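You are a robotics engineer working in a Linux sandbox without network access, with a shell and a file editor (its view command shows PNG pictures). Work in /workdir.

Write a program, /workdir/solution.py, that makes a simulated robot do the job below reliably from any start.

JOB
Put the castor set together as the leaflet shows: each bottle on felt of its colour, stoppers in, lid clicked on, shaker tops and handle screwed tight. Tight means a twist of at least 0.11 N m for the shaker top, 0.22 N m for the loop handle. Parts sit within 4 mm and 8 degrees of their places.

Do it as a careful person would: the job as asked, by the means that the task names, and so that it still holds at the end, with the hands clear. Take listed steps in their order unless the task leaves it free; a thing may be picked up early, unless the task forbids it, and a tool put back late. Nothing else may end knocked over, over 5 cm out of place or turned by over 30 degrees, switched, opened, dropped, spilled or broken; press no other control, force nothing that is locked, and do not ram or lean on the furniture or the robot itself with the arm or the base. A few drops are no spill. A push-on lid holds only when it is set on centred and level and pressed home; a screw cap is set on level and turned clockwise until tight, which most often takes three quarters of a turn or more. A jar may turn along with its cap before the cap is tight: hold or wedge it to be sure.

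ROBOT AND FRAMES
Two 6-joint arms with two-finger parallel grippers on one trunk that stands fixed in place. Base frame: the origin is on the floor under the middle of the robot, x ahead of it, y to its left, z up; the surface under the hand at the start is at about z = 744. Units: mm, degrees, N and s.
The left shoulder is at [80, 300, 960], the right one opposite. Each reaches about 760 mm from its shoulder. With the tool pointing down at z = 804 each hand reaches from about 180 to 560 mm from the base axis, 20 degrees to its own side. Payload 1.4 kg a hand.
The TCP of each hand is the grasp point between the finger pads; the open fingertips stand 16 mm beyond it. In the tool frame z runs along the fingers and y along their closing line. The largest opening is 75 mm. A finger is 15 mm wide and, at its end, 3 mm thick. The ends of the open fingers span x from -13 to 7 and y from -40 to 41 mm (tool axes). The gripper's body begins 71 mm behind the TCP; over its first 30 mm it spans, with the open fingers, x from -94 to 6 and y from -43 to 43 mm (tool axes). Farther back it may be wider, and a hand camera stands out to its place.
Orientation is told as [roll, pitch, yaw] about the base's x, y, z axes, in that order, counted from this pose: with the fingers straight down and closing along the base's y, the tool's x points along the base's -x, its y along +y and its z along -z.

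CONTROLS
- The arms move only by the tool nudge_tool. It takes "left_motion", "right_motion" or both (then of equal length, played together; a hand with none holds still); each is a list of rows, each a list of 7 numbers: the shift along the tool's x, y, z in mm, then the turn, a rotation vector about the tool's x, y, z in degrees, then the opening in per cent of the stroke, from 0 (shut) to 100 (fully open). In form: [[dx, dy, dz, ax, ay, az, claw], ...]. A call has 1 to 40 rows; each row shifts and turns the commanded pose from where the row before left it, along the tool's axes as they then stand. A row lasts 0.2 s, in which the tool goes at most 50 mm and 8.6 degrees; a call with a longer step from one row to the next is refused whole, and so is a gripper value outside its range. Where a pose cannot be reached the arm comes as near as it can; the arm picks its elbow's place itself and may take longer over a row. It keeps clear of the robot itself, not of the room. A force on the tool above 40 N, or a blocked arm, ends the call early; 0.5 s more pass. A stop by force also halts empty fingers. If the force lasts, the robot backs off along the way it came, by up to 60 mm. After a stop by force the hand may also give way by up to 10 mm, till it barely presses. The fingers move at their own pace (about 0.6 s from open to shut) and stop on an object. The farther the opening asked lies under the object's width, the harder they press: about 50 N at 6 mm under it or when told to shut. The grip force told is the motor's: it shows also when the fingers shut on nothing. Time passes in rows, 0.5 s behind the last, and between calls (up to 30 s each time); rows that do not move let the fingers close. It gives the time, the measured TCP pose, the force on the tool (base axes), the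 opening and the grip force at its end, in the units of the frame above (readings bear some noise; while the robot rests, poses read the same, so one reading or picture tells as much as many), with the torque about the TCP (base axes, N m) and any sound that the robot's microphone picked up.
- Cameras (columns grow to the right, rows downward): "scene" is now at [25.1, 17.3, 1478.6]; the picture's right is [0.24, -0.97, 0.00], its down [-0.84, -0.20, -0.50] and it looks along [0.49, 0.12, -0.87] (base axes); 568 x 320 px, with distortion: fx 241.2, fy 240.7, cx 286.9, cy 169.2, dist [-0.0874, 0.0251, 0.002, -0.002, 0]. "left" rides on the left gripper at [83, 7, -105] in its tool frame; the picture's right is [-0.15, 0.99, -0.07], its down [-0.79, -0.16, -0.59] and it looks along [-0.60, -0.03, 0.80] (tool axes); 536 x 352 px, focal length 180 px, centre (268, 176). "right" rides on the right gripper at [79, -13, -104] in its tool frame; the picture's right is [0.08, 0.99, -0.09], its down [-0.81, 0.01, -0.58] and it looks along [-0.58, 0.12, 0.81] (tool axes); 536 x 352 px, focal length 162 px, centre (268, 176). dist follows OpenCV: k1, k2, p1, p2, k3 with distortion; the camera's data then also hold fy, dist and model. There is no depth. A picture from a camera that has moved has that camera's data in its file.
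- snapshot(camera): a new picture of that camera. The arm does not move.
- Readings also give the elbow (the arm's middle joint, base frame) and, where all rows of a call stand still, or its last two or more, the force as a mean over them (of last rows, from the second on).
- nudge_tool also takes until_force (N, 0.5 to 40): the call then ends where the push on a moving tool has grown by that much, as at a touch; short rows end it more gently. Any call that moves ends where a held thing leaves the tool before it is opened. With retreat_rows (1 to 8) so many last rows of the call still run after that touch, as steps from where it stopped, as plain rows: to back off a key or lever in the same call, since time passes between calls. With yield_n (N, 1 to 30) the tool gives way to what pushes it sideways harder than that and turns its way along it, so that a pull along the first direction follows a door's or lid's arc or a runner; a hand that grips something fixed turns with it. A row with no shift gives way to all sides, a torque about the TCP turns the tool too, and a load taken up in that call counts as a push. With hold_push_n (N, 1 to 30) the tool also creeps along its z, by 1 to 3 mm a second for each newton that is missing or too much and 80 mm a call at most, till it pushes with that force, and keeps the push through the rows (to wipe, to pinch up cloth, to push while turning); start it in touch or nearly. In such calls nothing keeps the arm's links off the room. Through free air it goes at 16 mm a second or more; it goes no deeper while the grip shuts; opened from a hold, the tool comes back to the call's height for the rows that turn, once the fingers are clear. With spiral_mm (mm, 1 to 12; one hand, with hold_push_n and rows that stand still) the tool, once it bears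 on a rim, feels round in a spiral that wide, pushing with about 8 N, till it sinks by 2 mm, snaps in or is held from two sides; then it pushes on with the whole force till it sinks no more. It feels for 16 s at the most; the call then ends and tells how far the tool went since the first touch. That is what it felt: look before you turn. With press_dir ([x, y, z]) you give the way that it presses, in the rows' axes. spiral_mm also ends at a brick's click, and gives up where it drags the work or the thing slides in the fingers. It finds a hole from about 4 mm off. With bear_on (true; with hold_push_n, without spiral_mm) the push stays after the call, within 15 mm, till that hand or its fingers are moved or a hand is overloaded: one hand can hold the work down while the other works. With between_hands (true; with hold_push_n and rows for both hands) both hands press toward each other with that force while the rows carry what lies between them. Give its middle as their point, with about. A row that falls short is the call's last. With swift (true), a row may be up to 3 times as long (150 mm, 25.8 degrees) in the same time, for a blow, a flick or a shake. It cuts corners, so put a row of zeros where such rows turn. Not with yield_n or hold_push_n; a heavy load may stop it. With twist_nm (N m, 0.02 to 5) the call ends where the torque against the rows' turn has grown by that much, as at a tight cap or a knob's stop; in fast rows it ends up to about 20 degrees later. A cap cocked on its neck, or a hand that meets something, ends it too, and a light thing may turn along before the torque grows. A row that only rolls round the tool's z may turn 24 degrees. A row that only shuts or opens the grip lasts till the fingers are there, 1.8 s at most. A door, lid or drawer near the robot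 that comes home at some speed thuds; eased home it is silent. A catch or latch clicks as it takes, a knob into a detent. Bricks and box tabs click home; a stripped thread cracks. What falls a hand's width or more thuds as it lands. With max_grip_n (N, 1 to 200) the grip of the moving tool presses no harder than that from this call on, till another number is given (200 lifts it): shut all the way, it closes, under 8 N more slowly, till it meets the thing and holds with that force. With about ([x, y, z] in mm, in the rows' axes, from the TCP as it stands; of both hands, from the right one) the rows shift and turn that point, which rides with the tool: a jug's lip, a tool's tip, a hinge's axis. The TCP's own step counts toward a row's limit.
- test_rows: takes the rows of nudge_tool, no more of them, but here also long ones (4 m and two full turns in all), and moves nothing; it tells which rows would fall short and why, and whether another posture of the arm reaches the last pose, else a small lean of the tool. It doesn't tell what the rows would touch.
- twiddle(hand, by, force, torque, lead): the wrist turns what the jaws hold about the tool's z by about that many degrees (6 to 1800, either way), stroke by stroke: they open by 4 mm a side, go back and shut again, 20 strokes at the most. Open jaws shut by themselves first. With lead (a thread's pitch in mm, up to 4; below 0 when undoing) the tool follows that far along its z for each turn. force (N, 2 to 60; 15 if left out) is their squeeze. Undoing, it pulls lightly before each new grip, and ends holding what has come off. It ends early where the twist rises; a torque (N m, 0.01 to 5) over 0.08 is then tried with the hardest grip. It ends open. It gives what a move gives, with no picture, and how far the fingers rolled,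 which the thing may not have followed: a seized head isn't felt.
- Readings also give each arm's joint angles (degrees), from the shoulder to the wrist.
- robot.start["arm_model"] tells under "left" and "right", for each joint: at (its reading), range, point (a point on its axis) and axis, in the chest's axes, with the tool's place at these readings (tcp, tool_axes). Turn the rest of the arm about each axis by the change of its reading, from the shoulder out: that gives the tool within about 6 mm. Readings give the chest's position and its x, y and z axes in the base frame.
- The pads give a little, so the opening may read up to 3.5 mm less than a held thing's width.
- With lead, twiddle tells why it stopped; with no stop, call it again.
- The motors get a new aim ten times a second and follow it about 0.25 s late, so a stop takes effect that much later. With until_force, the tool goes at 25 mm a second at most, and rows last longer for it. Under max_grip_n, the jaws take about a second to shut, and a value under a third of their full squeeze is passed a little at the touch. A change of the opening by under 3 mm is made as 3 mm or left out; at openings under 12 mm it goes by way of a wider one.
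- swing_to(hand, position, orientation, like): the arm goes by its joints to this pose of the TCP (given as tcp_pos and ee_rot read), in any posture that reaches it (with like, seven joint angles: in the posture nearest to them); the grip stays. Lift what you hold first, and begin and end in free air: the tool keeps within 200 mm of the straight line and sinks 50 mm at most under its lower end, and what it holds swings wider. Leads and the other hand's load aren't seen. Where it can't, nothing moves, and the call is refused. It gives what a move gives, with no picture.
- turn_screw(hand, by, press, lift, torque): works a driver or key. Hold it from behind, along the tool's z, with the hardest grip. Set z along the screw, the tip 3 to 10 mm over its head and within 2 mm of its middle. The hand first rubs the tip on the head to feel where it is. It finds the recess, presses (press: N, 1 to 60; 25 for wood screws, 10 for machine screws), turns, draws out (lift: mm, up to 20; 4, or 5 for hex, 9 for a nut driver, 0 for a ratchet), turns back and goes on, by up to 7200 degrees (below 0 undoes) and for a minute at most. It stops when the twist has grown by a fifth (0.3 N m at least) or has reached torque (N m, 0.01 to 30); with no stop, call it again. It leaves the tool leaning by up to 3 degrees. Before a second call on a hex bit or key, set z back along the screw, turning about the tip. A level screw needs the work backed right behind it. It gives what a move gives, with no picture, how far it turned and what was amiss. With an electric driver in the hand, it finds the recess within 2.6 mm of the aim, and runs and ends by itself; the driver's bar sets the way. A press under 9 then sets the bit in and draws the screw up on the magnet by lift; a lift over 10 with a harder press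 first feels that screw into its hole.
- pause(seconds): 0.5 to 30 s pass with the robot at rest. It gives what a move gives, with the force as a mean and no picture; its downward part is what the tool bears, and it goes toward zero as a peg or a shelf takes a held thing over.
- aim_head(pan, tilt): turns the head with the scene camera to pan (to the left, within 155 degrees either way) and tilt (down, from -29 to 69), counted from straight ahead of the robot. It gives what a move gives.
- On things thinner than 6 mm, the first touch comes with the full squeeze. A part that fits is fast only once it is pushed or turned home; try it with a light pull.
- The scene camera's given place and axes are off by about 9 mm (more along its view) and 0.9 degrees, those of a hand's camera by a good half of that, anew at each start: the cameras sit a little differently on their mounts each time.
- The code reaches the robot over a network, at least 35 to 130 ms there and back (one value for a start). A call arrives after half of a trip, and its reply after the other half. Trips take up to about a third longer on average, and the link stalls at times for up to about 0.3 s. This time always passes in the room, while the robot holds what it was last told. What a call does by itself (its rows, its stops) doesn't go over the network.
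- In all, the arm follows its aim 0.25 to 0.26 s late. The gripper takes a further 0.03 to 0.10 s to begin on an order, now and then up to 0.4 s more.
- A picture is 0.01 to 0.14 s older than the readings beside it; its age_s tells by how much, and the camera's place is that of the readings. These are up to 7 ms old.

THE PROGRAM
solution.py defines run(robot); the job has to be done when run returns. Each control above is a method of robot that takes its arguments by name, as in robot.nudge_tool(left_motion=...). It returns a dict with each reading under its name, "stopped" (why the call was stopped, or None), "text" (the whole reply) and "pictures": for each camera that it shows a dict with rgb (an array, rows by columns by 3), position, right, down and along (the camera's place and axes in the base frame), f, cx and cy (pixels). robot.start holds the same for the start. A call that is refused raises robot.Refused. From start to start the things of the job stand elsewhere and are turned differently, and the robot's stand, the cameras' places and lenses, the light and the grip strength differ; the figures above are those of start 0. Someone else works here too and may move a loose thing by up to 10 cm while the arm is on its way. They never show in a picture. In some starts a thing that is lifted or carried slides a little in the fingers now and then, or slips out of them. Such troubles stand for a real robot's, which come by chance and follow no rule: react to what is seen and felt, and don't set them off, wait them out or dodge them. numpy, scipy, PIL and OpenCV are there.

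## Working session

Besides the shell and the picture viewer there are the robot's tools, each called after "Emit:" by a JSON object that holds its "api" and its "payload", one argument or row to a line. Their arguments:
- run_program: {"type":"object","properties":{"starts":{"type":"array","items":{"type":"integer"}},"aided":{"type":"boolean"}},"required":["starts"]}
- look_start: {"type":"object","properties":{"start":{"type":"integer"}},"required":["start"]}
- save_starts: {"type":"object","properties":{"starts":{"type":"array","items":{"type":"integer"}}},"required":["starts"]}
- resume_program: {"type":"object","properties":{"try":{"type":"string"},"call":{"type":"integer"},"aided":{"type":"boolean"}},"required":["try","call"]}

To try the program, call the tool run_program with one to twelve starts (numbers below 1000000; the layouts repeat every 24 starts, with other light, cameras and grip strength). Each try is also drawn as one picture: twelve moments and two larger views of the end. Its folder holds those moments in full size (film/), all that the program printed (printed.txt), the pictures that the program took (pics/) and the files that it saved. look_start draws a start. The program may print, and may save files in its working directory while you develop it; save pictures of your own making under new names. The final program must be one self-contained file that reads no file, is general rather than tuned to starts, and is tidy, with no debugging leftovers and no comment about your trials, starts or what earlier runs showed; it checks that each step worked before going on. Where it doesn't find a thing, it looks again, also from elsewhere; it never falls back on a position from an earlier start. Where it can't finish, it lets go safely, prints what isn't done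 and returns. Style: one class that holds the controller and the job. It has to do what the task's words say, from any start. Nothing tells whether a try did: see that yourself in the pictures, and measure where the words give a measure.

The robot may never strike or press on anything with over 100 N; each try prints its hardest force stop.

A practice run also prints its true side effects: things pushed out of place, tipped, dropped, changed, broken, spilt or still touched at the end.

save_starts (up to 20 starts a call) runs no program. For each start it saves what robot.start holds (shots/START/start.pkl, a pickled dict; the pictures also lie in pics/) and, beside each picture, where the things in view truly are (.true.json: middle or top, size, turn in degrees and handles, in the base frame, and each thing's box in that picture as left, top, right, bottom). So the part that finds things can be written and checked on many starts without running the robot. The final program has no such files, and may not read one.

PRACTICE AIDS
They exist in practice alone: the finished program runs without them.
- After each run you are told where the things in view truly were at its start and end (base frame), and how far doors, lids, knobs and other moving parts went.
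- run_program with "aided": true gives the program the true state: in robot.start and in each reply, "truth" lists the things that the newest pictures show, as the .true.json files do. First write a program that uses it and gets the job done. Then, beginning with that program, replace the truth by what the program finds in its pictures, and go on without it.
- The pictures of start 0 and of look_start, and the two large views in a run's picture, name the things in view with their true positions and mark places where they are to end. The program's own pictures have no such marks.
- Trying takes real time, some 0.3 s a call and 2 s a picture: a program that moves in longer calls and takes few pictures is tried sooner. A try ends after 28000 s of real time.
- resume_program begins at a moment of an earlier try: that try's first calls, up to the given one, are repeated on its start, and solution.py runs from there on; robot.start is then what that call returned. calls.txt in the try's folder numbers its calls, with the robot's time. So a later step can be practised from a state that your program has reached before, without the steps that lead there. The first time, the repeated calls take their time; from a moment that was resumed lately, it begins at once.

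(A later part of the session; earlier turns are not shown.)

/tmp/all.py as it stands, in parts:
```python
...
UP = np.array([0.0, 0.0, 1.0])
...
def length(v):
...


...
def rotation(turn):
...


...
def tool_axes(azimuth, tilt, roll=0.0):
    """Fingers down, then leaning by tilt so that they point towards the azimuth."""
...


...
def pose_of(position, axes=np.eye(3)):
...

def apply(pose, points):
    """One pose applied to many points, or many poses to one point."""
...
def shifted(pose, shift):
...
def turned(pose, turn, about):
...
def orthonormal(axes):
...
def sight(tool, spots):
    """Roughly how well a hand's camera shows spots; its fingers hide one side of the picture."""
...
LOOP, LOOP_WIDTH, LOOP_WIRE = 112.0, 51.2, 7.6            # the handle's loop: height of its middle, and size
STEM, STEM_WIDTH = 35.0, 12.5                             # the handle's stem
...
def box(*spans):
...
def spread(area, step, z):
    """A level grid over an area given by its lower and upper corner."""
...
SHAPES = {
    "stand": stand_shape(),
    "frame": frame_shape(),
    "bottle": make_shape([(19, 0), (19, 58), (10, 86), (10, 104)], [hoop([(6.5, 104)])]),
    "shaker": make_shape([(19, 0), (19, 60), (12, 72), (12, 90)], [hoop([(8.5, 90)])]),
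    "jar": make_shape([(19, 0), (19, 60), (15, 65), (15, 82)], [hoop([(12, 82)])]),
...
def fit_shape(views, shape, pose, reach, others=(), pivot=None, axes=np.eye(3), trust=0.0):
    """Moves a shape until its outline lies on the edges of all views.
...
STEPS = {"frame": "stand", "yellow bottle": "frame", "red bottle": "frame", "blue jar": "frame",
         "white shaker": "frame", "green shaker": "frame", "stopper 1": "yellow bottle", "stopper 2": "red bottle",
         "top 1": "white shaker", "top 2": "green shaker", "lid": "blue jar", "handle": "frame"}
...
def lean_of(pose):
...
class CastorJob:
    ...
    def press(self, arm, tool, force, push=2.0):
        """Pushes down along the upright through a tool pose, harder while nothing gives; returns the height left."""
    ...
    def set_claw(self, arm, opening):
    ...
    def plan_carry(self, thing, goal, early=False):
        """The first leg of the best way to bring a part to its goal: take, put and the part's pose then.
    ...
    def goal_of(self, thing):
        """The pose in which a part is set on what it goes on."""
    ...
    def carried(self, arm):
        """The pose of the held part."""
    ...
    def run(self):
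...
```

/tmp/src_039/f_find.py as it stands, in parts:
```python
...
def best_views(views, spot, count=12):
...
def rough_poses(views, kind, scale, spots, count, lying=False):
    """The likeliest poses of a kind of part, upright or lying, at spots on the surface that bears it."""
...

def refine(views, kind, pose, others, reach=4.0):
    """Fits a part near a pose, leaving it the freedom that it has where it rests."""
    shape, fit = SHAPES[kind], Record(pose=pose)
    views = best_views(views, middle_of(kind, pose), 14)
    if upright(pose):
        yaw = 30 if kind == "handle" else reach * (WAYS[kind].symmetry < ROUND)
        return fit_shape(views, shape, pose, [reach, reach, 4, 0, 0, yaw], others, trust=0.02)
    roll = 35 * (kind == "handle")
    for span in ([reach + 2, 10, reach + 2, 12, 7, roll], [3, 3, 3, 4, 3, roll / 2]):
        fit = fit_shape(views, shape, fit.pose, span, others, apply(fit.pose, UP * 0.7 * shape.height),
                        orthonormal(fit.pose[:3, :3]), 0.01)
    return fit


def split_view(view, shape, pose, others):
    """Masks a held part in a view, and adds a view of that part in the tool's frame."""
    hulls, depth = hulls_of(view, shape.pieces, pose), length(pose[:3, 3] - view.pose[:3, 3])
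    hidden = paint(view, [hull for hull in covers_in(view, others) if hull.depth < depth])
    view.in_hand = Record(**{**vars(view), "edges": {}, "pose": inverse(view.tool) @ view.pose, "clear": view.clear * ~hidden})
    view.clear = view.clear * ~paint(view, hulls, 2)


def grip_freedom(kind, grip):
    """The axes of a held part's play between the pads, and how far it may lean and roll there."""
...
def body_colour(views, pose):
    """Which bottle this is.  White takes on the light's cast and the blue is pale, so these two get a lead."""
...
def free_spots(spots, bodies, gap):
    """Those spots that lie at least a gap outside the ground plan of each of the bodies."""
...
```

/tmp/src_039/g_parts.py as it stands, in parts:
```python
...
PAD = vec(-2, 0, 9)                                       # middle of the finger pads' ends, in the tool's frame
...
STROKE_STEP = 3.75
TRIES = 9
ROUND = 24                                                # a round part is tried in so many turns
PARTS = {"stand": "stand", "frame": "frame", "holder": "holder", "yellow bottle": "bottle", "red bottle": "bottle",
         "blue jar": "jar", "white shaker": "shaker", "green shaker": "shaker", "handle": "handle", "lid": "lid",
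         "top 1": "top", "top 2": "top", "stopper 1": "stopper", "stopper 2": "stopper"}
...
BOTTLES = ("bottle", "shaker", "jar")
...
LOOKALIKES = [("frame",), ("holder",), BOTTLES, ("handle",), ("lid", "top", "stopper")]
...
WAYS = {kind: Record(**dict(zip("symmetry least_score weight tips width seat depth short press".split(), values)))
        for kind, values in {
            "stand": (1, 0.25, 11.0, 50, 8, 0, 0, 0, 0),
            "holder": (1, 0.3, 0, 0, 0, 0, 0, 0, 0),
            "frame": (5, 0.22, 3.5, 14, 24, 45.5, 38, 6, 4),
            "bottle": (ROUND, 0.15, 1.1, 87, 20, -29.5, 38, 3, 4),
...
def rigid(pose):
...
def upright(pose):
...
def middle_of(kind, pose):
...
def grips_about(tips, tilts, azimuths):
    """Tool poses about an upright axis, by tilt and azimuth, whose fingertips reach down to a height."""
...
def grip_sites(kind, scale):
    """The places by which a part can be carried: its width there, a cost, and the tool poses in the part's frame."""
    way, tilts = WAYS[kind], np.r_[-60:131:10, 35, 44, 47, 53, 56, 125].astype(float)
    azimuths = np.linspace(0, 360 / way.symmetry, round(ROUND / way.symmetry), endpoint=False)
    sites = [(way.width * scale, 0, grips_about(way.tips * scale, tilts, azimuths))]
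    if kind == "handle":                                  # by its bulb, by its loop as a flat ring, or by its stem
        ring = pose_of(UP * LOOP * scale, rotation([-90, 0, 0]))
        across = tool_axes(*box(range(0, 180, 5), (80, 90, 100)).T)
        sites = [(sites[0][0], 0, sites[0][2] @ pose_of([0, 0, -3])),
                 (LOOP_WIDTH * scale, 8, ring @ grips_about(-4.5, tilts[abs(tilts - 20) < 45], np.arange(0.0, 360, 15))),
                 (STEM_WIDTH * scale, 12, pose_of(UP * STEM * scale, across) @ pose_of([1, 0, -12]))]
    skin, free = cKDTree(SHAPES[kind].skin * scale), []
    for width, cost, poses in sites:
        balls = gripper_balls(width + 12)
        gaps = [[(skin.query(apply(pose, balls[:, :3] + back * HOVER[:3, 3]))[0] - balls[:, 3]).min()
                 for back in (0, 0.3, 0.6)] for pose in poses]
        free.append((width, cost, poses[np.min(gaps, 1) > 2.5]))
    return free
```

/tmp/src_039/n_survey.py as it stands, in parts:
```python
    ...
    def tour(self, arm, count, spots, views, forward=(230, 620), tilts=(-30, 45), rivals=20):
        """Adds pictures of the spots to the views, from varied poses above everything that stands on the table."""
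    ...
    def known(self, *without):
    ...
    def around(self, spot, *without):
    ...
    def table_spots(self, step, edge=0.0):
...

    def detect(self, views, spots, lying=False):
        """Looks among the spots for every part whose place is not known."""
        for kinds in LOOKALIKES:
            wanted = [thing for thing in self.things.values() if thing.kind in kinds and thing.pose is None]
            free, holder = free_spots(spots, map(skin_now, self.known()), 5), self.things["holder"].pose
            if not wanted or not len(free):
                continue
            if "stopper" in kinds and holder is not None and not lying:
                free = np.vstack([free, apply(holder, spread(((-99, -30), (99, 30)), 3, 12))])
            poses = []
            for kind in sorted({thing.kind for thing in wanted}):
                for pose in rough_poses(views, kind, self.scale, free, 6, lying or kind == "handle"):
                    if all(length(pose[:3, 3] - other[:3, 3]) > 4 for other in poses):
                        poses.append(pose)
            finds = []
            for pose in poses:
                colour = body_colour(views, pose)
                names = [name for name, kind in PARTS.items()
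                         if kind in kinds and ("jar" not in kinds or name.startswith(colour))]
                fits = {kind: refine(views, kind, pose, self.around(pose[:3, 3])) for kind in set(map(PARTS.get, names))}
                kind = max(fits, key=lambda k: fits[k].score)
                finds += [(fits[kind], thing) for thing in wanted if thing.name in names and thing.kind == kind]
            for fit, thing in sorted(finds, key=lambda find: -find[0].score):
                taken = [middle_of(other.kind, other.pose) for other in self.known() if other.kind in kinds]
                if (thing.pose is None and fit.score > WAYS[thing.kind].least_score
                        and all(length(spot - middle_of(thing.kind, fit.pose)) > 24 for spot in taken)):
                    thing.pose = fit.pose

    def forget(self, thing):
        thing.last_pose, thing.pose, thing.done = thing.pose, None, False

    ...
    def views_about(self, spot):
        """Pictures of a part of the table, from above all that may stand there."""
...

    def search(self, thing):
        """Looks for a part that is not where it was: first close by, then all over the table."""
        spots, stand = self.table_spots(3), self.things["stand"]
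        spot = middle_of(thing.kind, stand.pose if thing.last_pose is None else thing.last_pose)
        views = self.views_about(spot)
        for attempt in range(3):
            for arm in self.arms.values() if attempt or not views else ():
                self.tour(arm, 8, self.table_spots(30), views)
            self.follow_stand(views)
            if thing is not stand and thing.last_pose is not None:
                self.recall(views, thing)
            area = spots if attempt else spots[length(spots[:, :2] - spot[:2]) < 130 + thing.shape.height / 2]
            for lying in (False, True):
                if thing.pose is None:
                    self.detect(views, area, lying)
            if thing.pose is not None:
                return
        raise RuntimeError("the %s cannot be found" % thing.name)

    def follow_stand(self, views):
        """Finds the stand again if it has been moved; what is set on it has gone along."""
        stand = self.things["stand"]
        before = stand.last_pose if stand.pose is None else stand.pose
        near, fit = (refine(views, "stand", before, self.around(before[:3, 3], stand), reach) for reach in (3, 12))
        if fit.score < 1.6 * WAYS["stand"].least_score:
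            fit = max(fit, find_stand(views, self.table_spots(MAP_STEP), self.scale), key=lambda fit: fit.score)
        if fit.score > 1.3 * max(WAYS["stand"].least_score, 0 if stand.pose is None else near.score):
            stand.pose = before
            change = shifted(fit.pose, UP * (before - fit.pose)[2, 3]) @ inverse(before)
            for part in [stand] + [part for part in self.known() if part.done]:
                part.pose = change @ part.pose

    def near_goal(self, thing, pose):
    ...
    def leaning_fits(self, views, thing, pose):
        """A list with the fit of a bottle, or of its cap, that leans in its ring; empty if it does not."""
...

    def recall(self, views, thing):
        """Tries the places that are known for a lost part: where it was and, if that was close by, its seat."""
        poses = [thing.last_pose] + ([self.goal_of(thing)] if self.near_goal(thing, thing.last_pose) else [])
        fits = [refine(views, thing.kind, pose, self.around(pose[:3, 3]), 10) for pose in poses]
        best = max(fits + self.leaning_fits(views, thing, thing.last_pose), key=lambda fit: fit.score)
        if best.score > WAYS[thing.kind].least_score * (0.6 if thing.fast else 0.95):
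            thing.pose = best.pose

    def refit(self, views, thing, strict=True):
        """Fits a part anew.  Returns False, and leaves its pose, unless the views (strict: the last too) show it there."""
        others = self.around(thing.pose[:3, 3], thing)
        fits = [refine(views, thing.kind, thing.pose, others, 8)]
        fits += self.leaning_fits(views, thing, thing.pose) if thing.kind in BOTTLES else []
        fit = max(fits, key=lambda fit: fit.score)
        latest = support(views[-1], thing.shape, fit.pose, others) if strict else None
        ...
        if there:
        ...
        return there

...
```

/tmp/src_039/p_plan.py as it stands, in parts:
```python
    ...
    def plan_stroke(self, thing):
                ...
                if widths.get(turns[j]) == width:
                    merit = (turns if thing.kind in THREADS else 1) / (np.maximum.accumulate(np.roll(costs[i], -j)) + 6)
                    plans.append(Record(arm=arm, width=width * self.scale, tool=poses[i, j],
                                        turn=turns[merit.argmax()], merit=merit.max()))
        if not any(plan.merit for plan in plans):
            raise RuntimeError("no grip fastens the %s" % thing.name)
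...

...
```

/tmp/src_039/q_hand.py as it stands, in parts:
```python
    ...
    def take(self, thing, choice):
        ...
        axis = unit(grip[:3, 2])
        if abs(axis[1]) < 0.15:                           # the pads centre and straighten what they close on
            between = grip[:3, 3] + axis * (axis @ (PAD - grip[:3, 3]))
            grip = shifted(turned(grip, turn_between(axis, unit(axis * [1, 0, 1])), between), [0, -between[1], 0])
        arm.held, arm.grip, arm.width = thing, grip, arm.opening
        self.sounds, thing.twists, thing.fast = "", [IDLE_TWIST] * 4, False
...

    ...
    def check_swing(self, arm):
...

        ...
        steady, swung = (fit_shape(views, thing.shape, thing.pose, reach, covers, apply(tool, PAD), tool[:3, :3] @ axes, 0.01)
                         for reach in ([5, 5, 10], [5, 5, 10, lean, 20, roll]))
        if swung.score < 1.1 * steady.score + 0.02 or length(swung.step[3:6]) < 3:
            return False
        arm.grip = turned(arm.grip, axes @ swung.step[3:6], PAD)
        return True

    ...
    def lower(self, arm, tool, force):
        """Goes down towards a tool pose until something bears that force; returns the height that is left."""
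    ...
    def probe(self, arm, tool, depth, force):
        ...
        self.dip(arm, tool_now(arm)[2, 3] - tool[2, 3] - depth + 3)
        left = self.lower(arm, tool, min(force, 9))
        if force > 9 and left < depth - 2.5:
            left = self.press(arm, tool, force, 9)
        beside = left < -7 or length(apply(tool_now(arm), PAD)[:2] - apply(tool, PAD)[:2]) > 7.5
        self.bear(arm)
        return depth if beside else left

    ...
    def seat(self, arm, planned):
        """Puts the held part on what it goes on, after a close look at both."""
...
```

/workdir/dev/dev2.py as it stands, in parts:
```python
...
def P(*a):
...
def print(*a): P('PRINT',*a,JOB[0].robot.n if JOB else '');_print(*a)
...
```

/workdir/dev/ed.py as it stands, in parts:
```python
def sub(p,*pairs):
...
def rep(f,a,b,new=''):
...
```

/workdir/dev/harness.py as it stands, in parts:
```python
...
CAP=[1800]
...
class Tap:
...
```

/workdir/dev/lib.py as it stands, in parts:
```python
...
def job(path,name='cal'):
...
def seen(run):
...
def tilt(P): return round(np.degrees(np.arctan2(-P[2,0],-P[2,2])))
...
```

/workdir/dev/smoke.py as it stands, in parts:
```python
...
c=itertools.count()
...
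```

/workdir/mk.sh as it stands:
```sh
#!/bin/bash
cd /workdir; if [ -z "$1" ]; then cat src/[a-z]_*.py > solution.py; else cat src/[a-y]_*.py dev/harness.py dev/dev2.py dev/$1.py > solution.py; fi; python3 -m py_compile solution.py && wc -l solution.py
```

View /workdir/v.png

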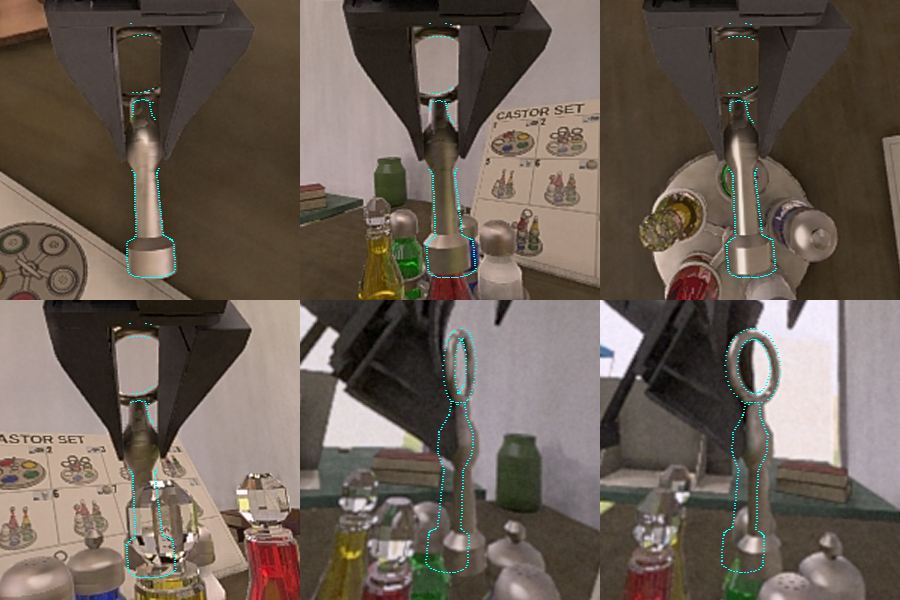

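```bash
cd /workdir/dev && export OPENBLAS_NUM_THREADS=1 && python3 - <<'E'
from ed import *
sub('q_hand.py','''        left = self.lower(arm, tool, min(force, 9))
        if force > 9 and left < depth - 2.5:
            left = self.press(arm, tool, force, 9)
        beside = left < -7 or''','''        left = self.lower(arm, tool, min(force, 9))
        lowest = -7
        if force > 9 and lowest < left < depth - 2.5:     # the arm bends under a hard push
            left, lowest = self.press(arm, tool, force, 9), -12
        beside = left < lowest or''',
'''                         for reach in ([5, 5, 10], [5, 5, 10, lean, 20, roll]))''','''                         for reach in ([5, 5, 10], [8, 5, 12, lean, 20, roll]))''',
'''        arm.grip = turned(arm.grip, axes @ swung.step[3:6], PAD)
''','''        slide = swung.step[:3] - np.clip(swung.step[:3], -1.5, 1.5)   # the two arms disagree by about that much
        arm.grip = shifted(turned(arm.grip, axes @ swung.step[3:6], PAD), axes @ slide * [1, 0, 1])
''',
'''        if abs(axis[1]) < 0.15:                           # the pads centre and straighten what they close on
            between = grip[:3, 3] + axis * (axis @ (PAD - grip[:3, 3]))
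''','''        between = grip[:3, 3] + axis * (axis @ (PAD - grip[:3, 3]))
        if abs(axis[1]) < 0.15 and abs(between[1]) < 10:  # the pads centre and straighten what they close on
''')
rep('f_find.py','def refine(','def split_view','''def refine(views, kind, pose, others, reach=4.0):
    """Fits a part near a pose, leaving it the freedom that it has where it rests."""
    shape, middle, fits = SHAPES[kind], middle_of(kind, pose), []
    views = best_views(views, middle, 14)
    if upright(pose):
        yaw = 30 if kind == "handle" else reach * (WAYS[kind].symmetry < ROUND)
        return fit_shape(views, shape, pose, [reach, reach, 4, 0, 0, yaw], others, trust=0.02)
    roll = 35 * (kind == "handle")
    for turn in (0,) if roll else (0, 180):               # a lying part looks much the same end for end
        fit = Record(pose=turned(pose, UP * turn, middle))
        for span in ([reach + 2, 10, reach + 2, 12, 7, roll], [3, 3, 3, 4, 3, roll / 2]):
            fit = fit_shape(views, shape, fit.pose, span, others, apply(fit.pose, UP * 0.7 * shape.height),
                            orthonormal(fit.pose[:3, :3]), 0.01)
        fits.append(fit)
    return max(fits, key=lambda fit: fit.score)


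def evidence(fit, kind):
    """How clearly a fit shows a kind of part; from 1 on it counts as seen.  A short outline proves little."""
    return fit.score * min(fit.count / 150, 1) / WAYS[kind].least_score


''')
rep('n_survey.py','    def detect(','    def forget(','''    def sightings(self, views, kinds, spots, lying):
        """Pairs of a fit and a missing part, of kinds that look alike, which the fit may show; the best come first."""
        wanted = [thing for thing in self.things.values() if thing.kind in kinds and thing.pose is None]
        free, holder = free_spots(spots, map(skin_now, self.known()), 5), self.things["holder"].pose
        if "stopper" in kinds and holder is not None and not lying:
            free = np.vstack([free, apply(holder, spread(((-99, -30), (99, 30)), 3, 12))])
        poses, finds = [], []
        for kind in sorted({thing.kind for thing in wanted}) if len(free) else ():
            for pose in rough_poses(views, kind, self.scale, free, 6, lying or kind == "handle"):
                if all(length(pose[:3, 3] - other[:3, 3]) > 4 for other in poses):
                    poses.append(pose)
        for pose in poses:
            colour = body_colour(views, pose)
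            names = [name for name, kind in PARTS.items() if kind in kinds and (kinds != BOTTLES or name.startswith(colour))]
            fits = {kind: refine(views, kind, pose, self.around(pose[:3, 3])) for kind in set(map(PARTS.get, names))}
            kind = max(fits, key=lambda k: fits[k].score)
            finds += [(fits[kind], thing) for thing in wanted if thing.name in names and thing.kind == kind]
        return sorted(finds, key=lambda find: -evidence(find[0], kinds[0]))

    def detect(self, views, spots, lying=False, needed=1.0):
        """Looks among the spots for every part whose place is not known.  Returns all sightings, also faint ones."""
        finds = []
        for kinds in LOOKALIKES:
            for fit, thing in self.sightings(views, kinds, spots, lying):
                taken = [middle_of(other.kind, other.pose) for other in self.known() if other.kind in kinds]
                if all(length(spot - middle_of(thing.kind, fit.pose)) > 24 for spot in taken):
                    finds.append((fit, thing))
                    if thing.pose is None and evidence(fit, thing.kind) > needed:
                        thing.pose = fit.pose
        return finds

''')
rep('n_survey.py','    def search(','    def follow_stand(','''    def search(self, thing):
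        """Looks for a part that is not where it was: first close by, then all over the table.

        Faint sightings get a closer look, and one that stays faint is only taken when there is no other.
        """
        spots, stand = self.table_spots(3), self.things["stand"]

        def spots_about(pose, radius):
            return spots[length((spots - middle_of(thing.kind, pose))[:, :2]) < radius + thing.shape.height / 2]

        before = stand.pose if thing.last_pose is None else thing.last_pose
        views, area = self.views_about(middle_of(thing.kind, before)), spots_about(before, 130)
        for wide, needed in ((not views, CLEARLY), (True, CLEARLY), (True, CLEARLY), (False, 1.0)):
            for arm in self.arms.values() if wide else ():
                self.tour(arm, 8, self.table_spots(30), views)
                area = spots
            self.follow_stand(views)
            if thing is not stand and thing.last_pose is not None:
                self.recall(views, thing, needed)
            faint = [fit for lying in (False, True) if thing.pose is None
                     for fit, part in self.detect(views, area, lying, needed) if part is thing]
            for fit in sorted(faint, key=lambda fit: -evidence(fit, thing.kind) - 0.3 * upright(fit.pose))[:3]:
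                if thing.pose is None and evidence(fit, thing.kind) > (0.55 if upright(fit.pose) else 0.85):
                    self.detect(self.views_about(middle_of(thing.kind, fit.pose)), spots_about(fit.pose, 15),
                                not upright(fit.pose), needed)
            if thing.pose is not None:
                return
        raise RuntimeError("the %s cannot be found" % thing.name)

''')
rep('n_survey.py','    def recall(','    def refit(','''    def recall(self, views, thing, needed):
        """Tries the places that are known for a lost part: where it was and, if that was close by, its seat."""
        seated = self.near_goal(thing, thing.last_pose)
        poses = [thing.last_pose] + ([self.goal_of(thing)] if seated else [])
        fits = [refine(views, thing.kind, pose, self.around(pose[:3, 3]), 10) for pose in poses]
        best = max(fits + self.leaning_fits(views, thing, thing.last_pose), key=lambda fit: fit.score)
        if evidence(best, thing.kind) > (0.6 if thing.fast else 0.95 if seated and upright(best.pose) else needed):
            thing.pose = best.pose

''')
sub('g_parts.py','''TRIES = 9
''','''TRIES = 9
CLEARLY = 1.3                                             # evidence that leaves no doubt about a sighting
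''')
rep('g_parts.py','    if kind == "handle":                                  # by its bulb','    skin, free = ','''    if kind == "handle":                                  # by its bulb, by the wall of its loop, or by its stem
        wall = 1.35 * LOOP_WIRE * scale
        ring = pose_of(UP * LOOP * scale, rotation([-90, 0, 0])) @ grips_about(-6.5, range(-20, 61, 10), range(0, 360, 15))
        sides = pose_of(np.outer([1, -1], [0, (LOOP_WIDTH * scale - wall) / 2, 0]))
        across = tool_axes(*box(range(0, 180, 5), (80, 90, 100)).T)
        sites = [(sites[0][0], 0, sites[0][2] @ pose_of([0, 0, -3])), (wall, 8, np.vstack(ring @ sides[:, None])),
                 (STEM_WIDTH * scale, 12, pose_of(UP * STEM * scale, across) @ pose_of([1, 0, -12]))]
''')
E
cat > c14.py <<'E'
from lib import *
for r,n in(('039_start16','c898'),('039_start16','c914'),('036_start1','c973')):
  s=job(r,n);t=s.things['handle'];t.pose=t.pose if t.pose is not None else t.last_pose;t.tries=1;print([len(x[2]) for x in grip_sites('handle',s.scale)])
  for i in range(3):
    t0=time.time();g=s.goal_of(t);a,b,p=s.plan_carry(t,g);print(a.arm.hand,round(a.width),round(a.cost,1),round(b.cost,1),p[:3,3],tilt(a.tool),tilt(b.tool),(inverse(rigid(t.pose))@a.tool)[:3,3],round(time.time()-t0));t.pose=p
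    if p is g: break
E
python3 c14.py; grep -l -E '^(STAGE handle| plan).* (4[5-9]|5[0-9])\.[0-9] cost' ../runs/03[4-9]*/log.txt | while read f; do echo $f $(grep -B1 -m1 -E '^(STAGE handle| plan).* (4[5-9]|5[0-9])\.[0-9] cost' $f); done
```

```text
[191, 284, 108]
right 11 14.0 14.7 [ 435.   -428.83  746.08] 41 41 [ 20.79   9.61 110.4 ] 32
right 24 7.1 5.3 [423.29 190.17 820.89] -36 56 [ 0.   11.07 72.78] 10
[191, 284, 108]
../runs/034_start16/log.txt # HANDLE c822 t 1680 plan left 49 -43 55.2 cost 14.4 15.6
../runs/034_start5/log.txt # HANDLE c1020 t 2356 STAGE handle [278.6 -33.6] right 15 36 54.4 cost 14.7 14.1
../runs/035_start13/log.txt # HANDLE c866 t 1853 STAGE handle [ 314.2 -565.8] right 25 34 48.5 cost 14.7 14.3
../runs/036_start16/log.txt # HANDLE c807 t 1621 STAGE handle [ 435. -428.9] right 42 41 55.3 cost 13.9 14.3
../runs/036_start19/log.txt # HANDLE c1686 t 3605 STAGE handle [236.7 38.3] right 22 22 51.1 cost 12.9 13.9
../runs/036_start3/log.txt # HANDLE c856 t 1756 STAGE handle [ 232.8 -122.2] left 31 51 55.3 cost 32.9 14.7
../runs/036_start5/log.txt # HANDLE c1016 t 2076 STAGE handle [278.5 -33.5] right 15 36 54.5 cost 14.5 14.1
../runs/039_start16/log.txt # HANDLE c898 t 1921 STAGE handle [ 435. -428.8] right 42 41 55.2 cost 13.7 14.3
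../runs/039_start29/log.txt # HANDLE c1119 t 2292 STAGE handle [278.6 -33.6] right 15 36 54.4 cost 14.7 14.1
../runs/039_start37/log.txt # HANDLE c990 t 2105 STAGE handle [ 314.1 -565.9] right 25 33 48.6 cost 14.6 14.3Traceback (most recent call last):
  File "/workdir/dev/c14.py", line 5, in <module>
    t0=time.time();g=s.goal_of(t);a,b,p=s.plan_carry(t,g);print(a.arm.hand,round(a.width),round(a.cost,1),round(b.cost,1),p[:3,3],tilt(a.tool),tilt(b.tool),(inverse(rigid(t.pose))@a.tool)[:3,3],round(time.time()-t0));t.pose=p
                                        ~~~~~~~~~~~~^^^^^
  File "/tmp/all.py", line 1692, in plan_carry
    raise RuntimeError("no grip brings the %s to its place" % thing.name)
RuntimeError: no grip brings the handle to its place
```

```bash
cd /workdir/dev && python3 - <<'E'
from ed import *
sub('n_survey.py','key=lambda find: -evidence(find[0], kinds[0]))','key=lambda find: -merit(find[0]))')
rep('f_find.py','def evidence(','def split_view','''def merit(fit):
    """A fit's score, marked down where little of the outline was in sight."""
    return fit.score * min(fit.count / 150, 1)


def evidence(fit, kind):
    """How clearly a fit shows a kind of part; from 1 on it counts as seen."""
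    return merit(fit) / WAYS[kind].least_score


''')
sub('p_plan.py','''                    merit = (turns if''','''                    worth = (turns if''','turn=turns[merit.argmax()], merit=merit.max()','turn=turns[worth.argmax()], worth=worth.max()','plan.merit','plan.worth')
E
ls ../runs | grep -c '^0[23][0-9]_'; for f in ../runs/0[23]*/log.txt; do grep -B2 -A4 'has slipped out' $f | grep -E 'slipped|left the tool|FOUND|TRUTH|cannot' | cut -c1-88 | sed "s|^|${f:8:12} |"; done | grep -v handle | head -50; for r in 030 031 032 033 034 035 036 039; do echo -n "$r: $(ls -d ../runs/${r}_* 2>/dev/null | wc -l) runs; "; done
```

```text
78
032_start5/l !! 197 heard: thud | stopped in row 9 (left hand): the held thing left the tool; the com
032_start5/l PRINT Trying again: the frame has slipped out of the fingers. 199
034_start5/l !! 728 stopped in row 6 (left hand): the held thing left the tool; the commanded pose is
034_start5/l PRINT Trying again: the top 1 has slipped out of the fingers. 730
034_start5/l TRUTH off shaker top 551 [678. -44. 744.] 180 call 732
035_start19/ !! 129 stopped in row 5 (right hand): the held thing left the tool; the commanded pose i
035_start19/ PRINT Trying again: the frame has slipped out of the fingers. 131
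035_start19/ FOUND frame e-t [3.7 1.9 4.2] t0 y-65 141
036_start16/ !! 821 stopped in row 5 (right hand): the held thing left the tool; the commanded pose i
039_start16/ !! 912 stopped in row 5 (right hand): the held thing left the tool; the commanded pose i
039_start16/ !! 1013 stopped in row 27 (right hand): the held thing left the tool; the commanded pose
039_start16/ !! 1037 stopped in row 6 (right hand): the held thing left the tool; the commanded pose 
039_start20/ !! 275 heard: thud | stopped in row 7 (left hand): the held thing left the tool; the com
039_start20/ PRINT Trying again: the blue jar has slipped out of the fingers. 277
039_start20/ FOUND blue jar e-t [0.7 1.  3.3] t90 y144 287
039_start29/ !! 217 stopped in row 6 (left hand): the held thing left the tool; the commanded pose is
039_start29/ PRINT Trying again: the red bottle has slipped out of the fingers. 219
039_start29/ FOUND red bottle e-t [-0.2  0.3 -0.4] t0 y109 230
030: 1 runs; 031: 1 runs; 032: 5 runs; 033: 6 runs; 034: 6 runs; 035: 12 runs; 036: 12 runs; 039: 12 runs; 
```

```bash
cd /workdir && cat > dev/slip.py <<'E'
class Slip(Dev):
    def take(s,t,c):
        super().take(t,c)
        if t.name in s.drops and not(t.kind=='handle' and c.width<15): s.drops.remove(t.name);s.slip=1
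    def follow(s,arm,path,*a,**k):
        if s.slip and arm.held and len(path)>8:
            s.slip=0;super().follow(arm,path[:s.random.integers(4,8)],0);P('DROP',arm.held.name,s.carried(arm)[:3,3]-UP*s.table,lean_of(s.carried(arm)))
            s.set_claw(arm,arm.opening+12)
            for i in range(3): s.set_claw(arm,0)
        return super().follow(arm,path,*a,**k)
    def screw(s,t): t.twists+=[1]*4
def main(robot):
    s=Slip(Tap(robot));R=np.random.default_rng(int(abs(sum(robot.start['left_tcp_pos']))*10));s.slip=0;CAP[0]=1400
    s.drops=[str(x) for x in np.r_[R.choice(list(STEPS)[:6],2,False),R.choice(list(STEPS)[6:],3,False)]];P('DROPS',repr(s.drops));s.run()
E
cd dev && export OPENBLAS_NUM_THREADS=1 && timeout 560 python3 smoke.py 3 0.08 2>&1 | tail -8; cd .. && ./mk.sh slip
```

```text
Trying again: the green shaker is not where it was.
Trying again: the stopper 1 is not where it was.
The castor set is assembled.
real 128.41814875602722 sim 1376.200000000129 calls 635
2258 solution.py
```

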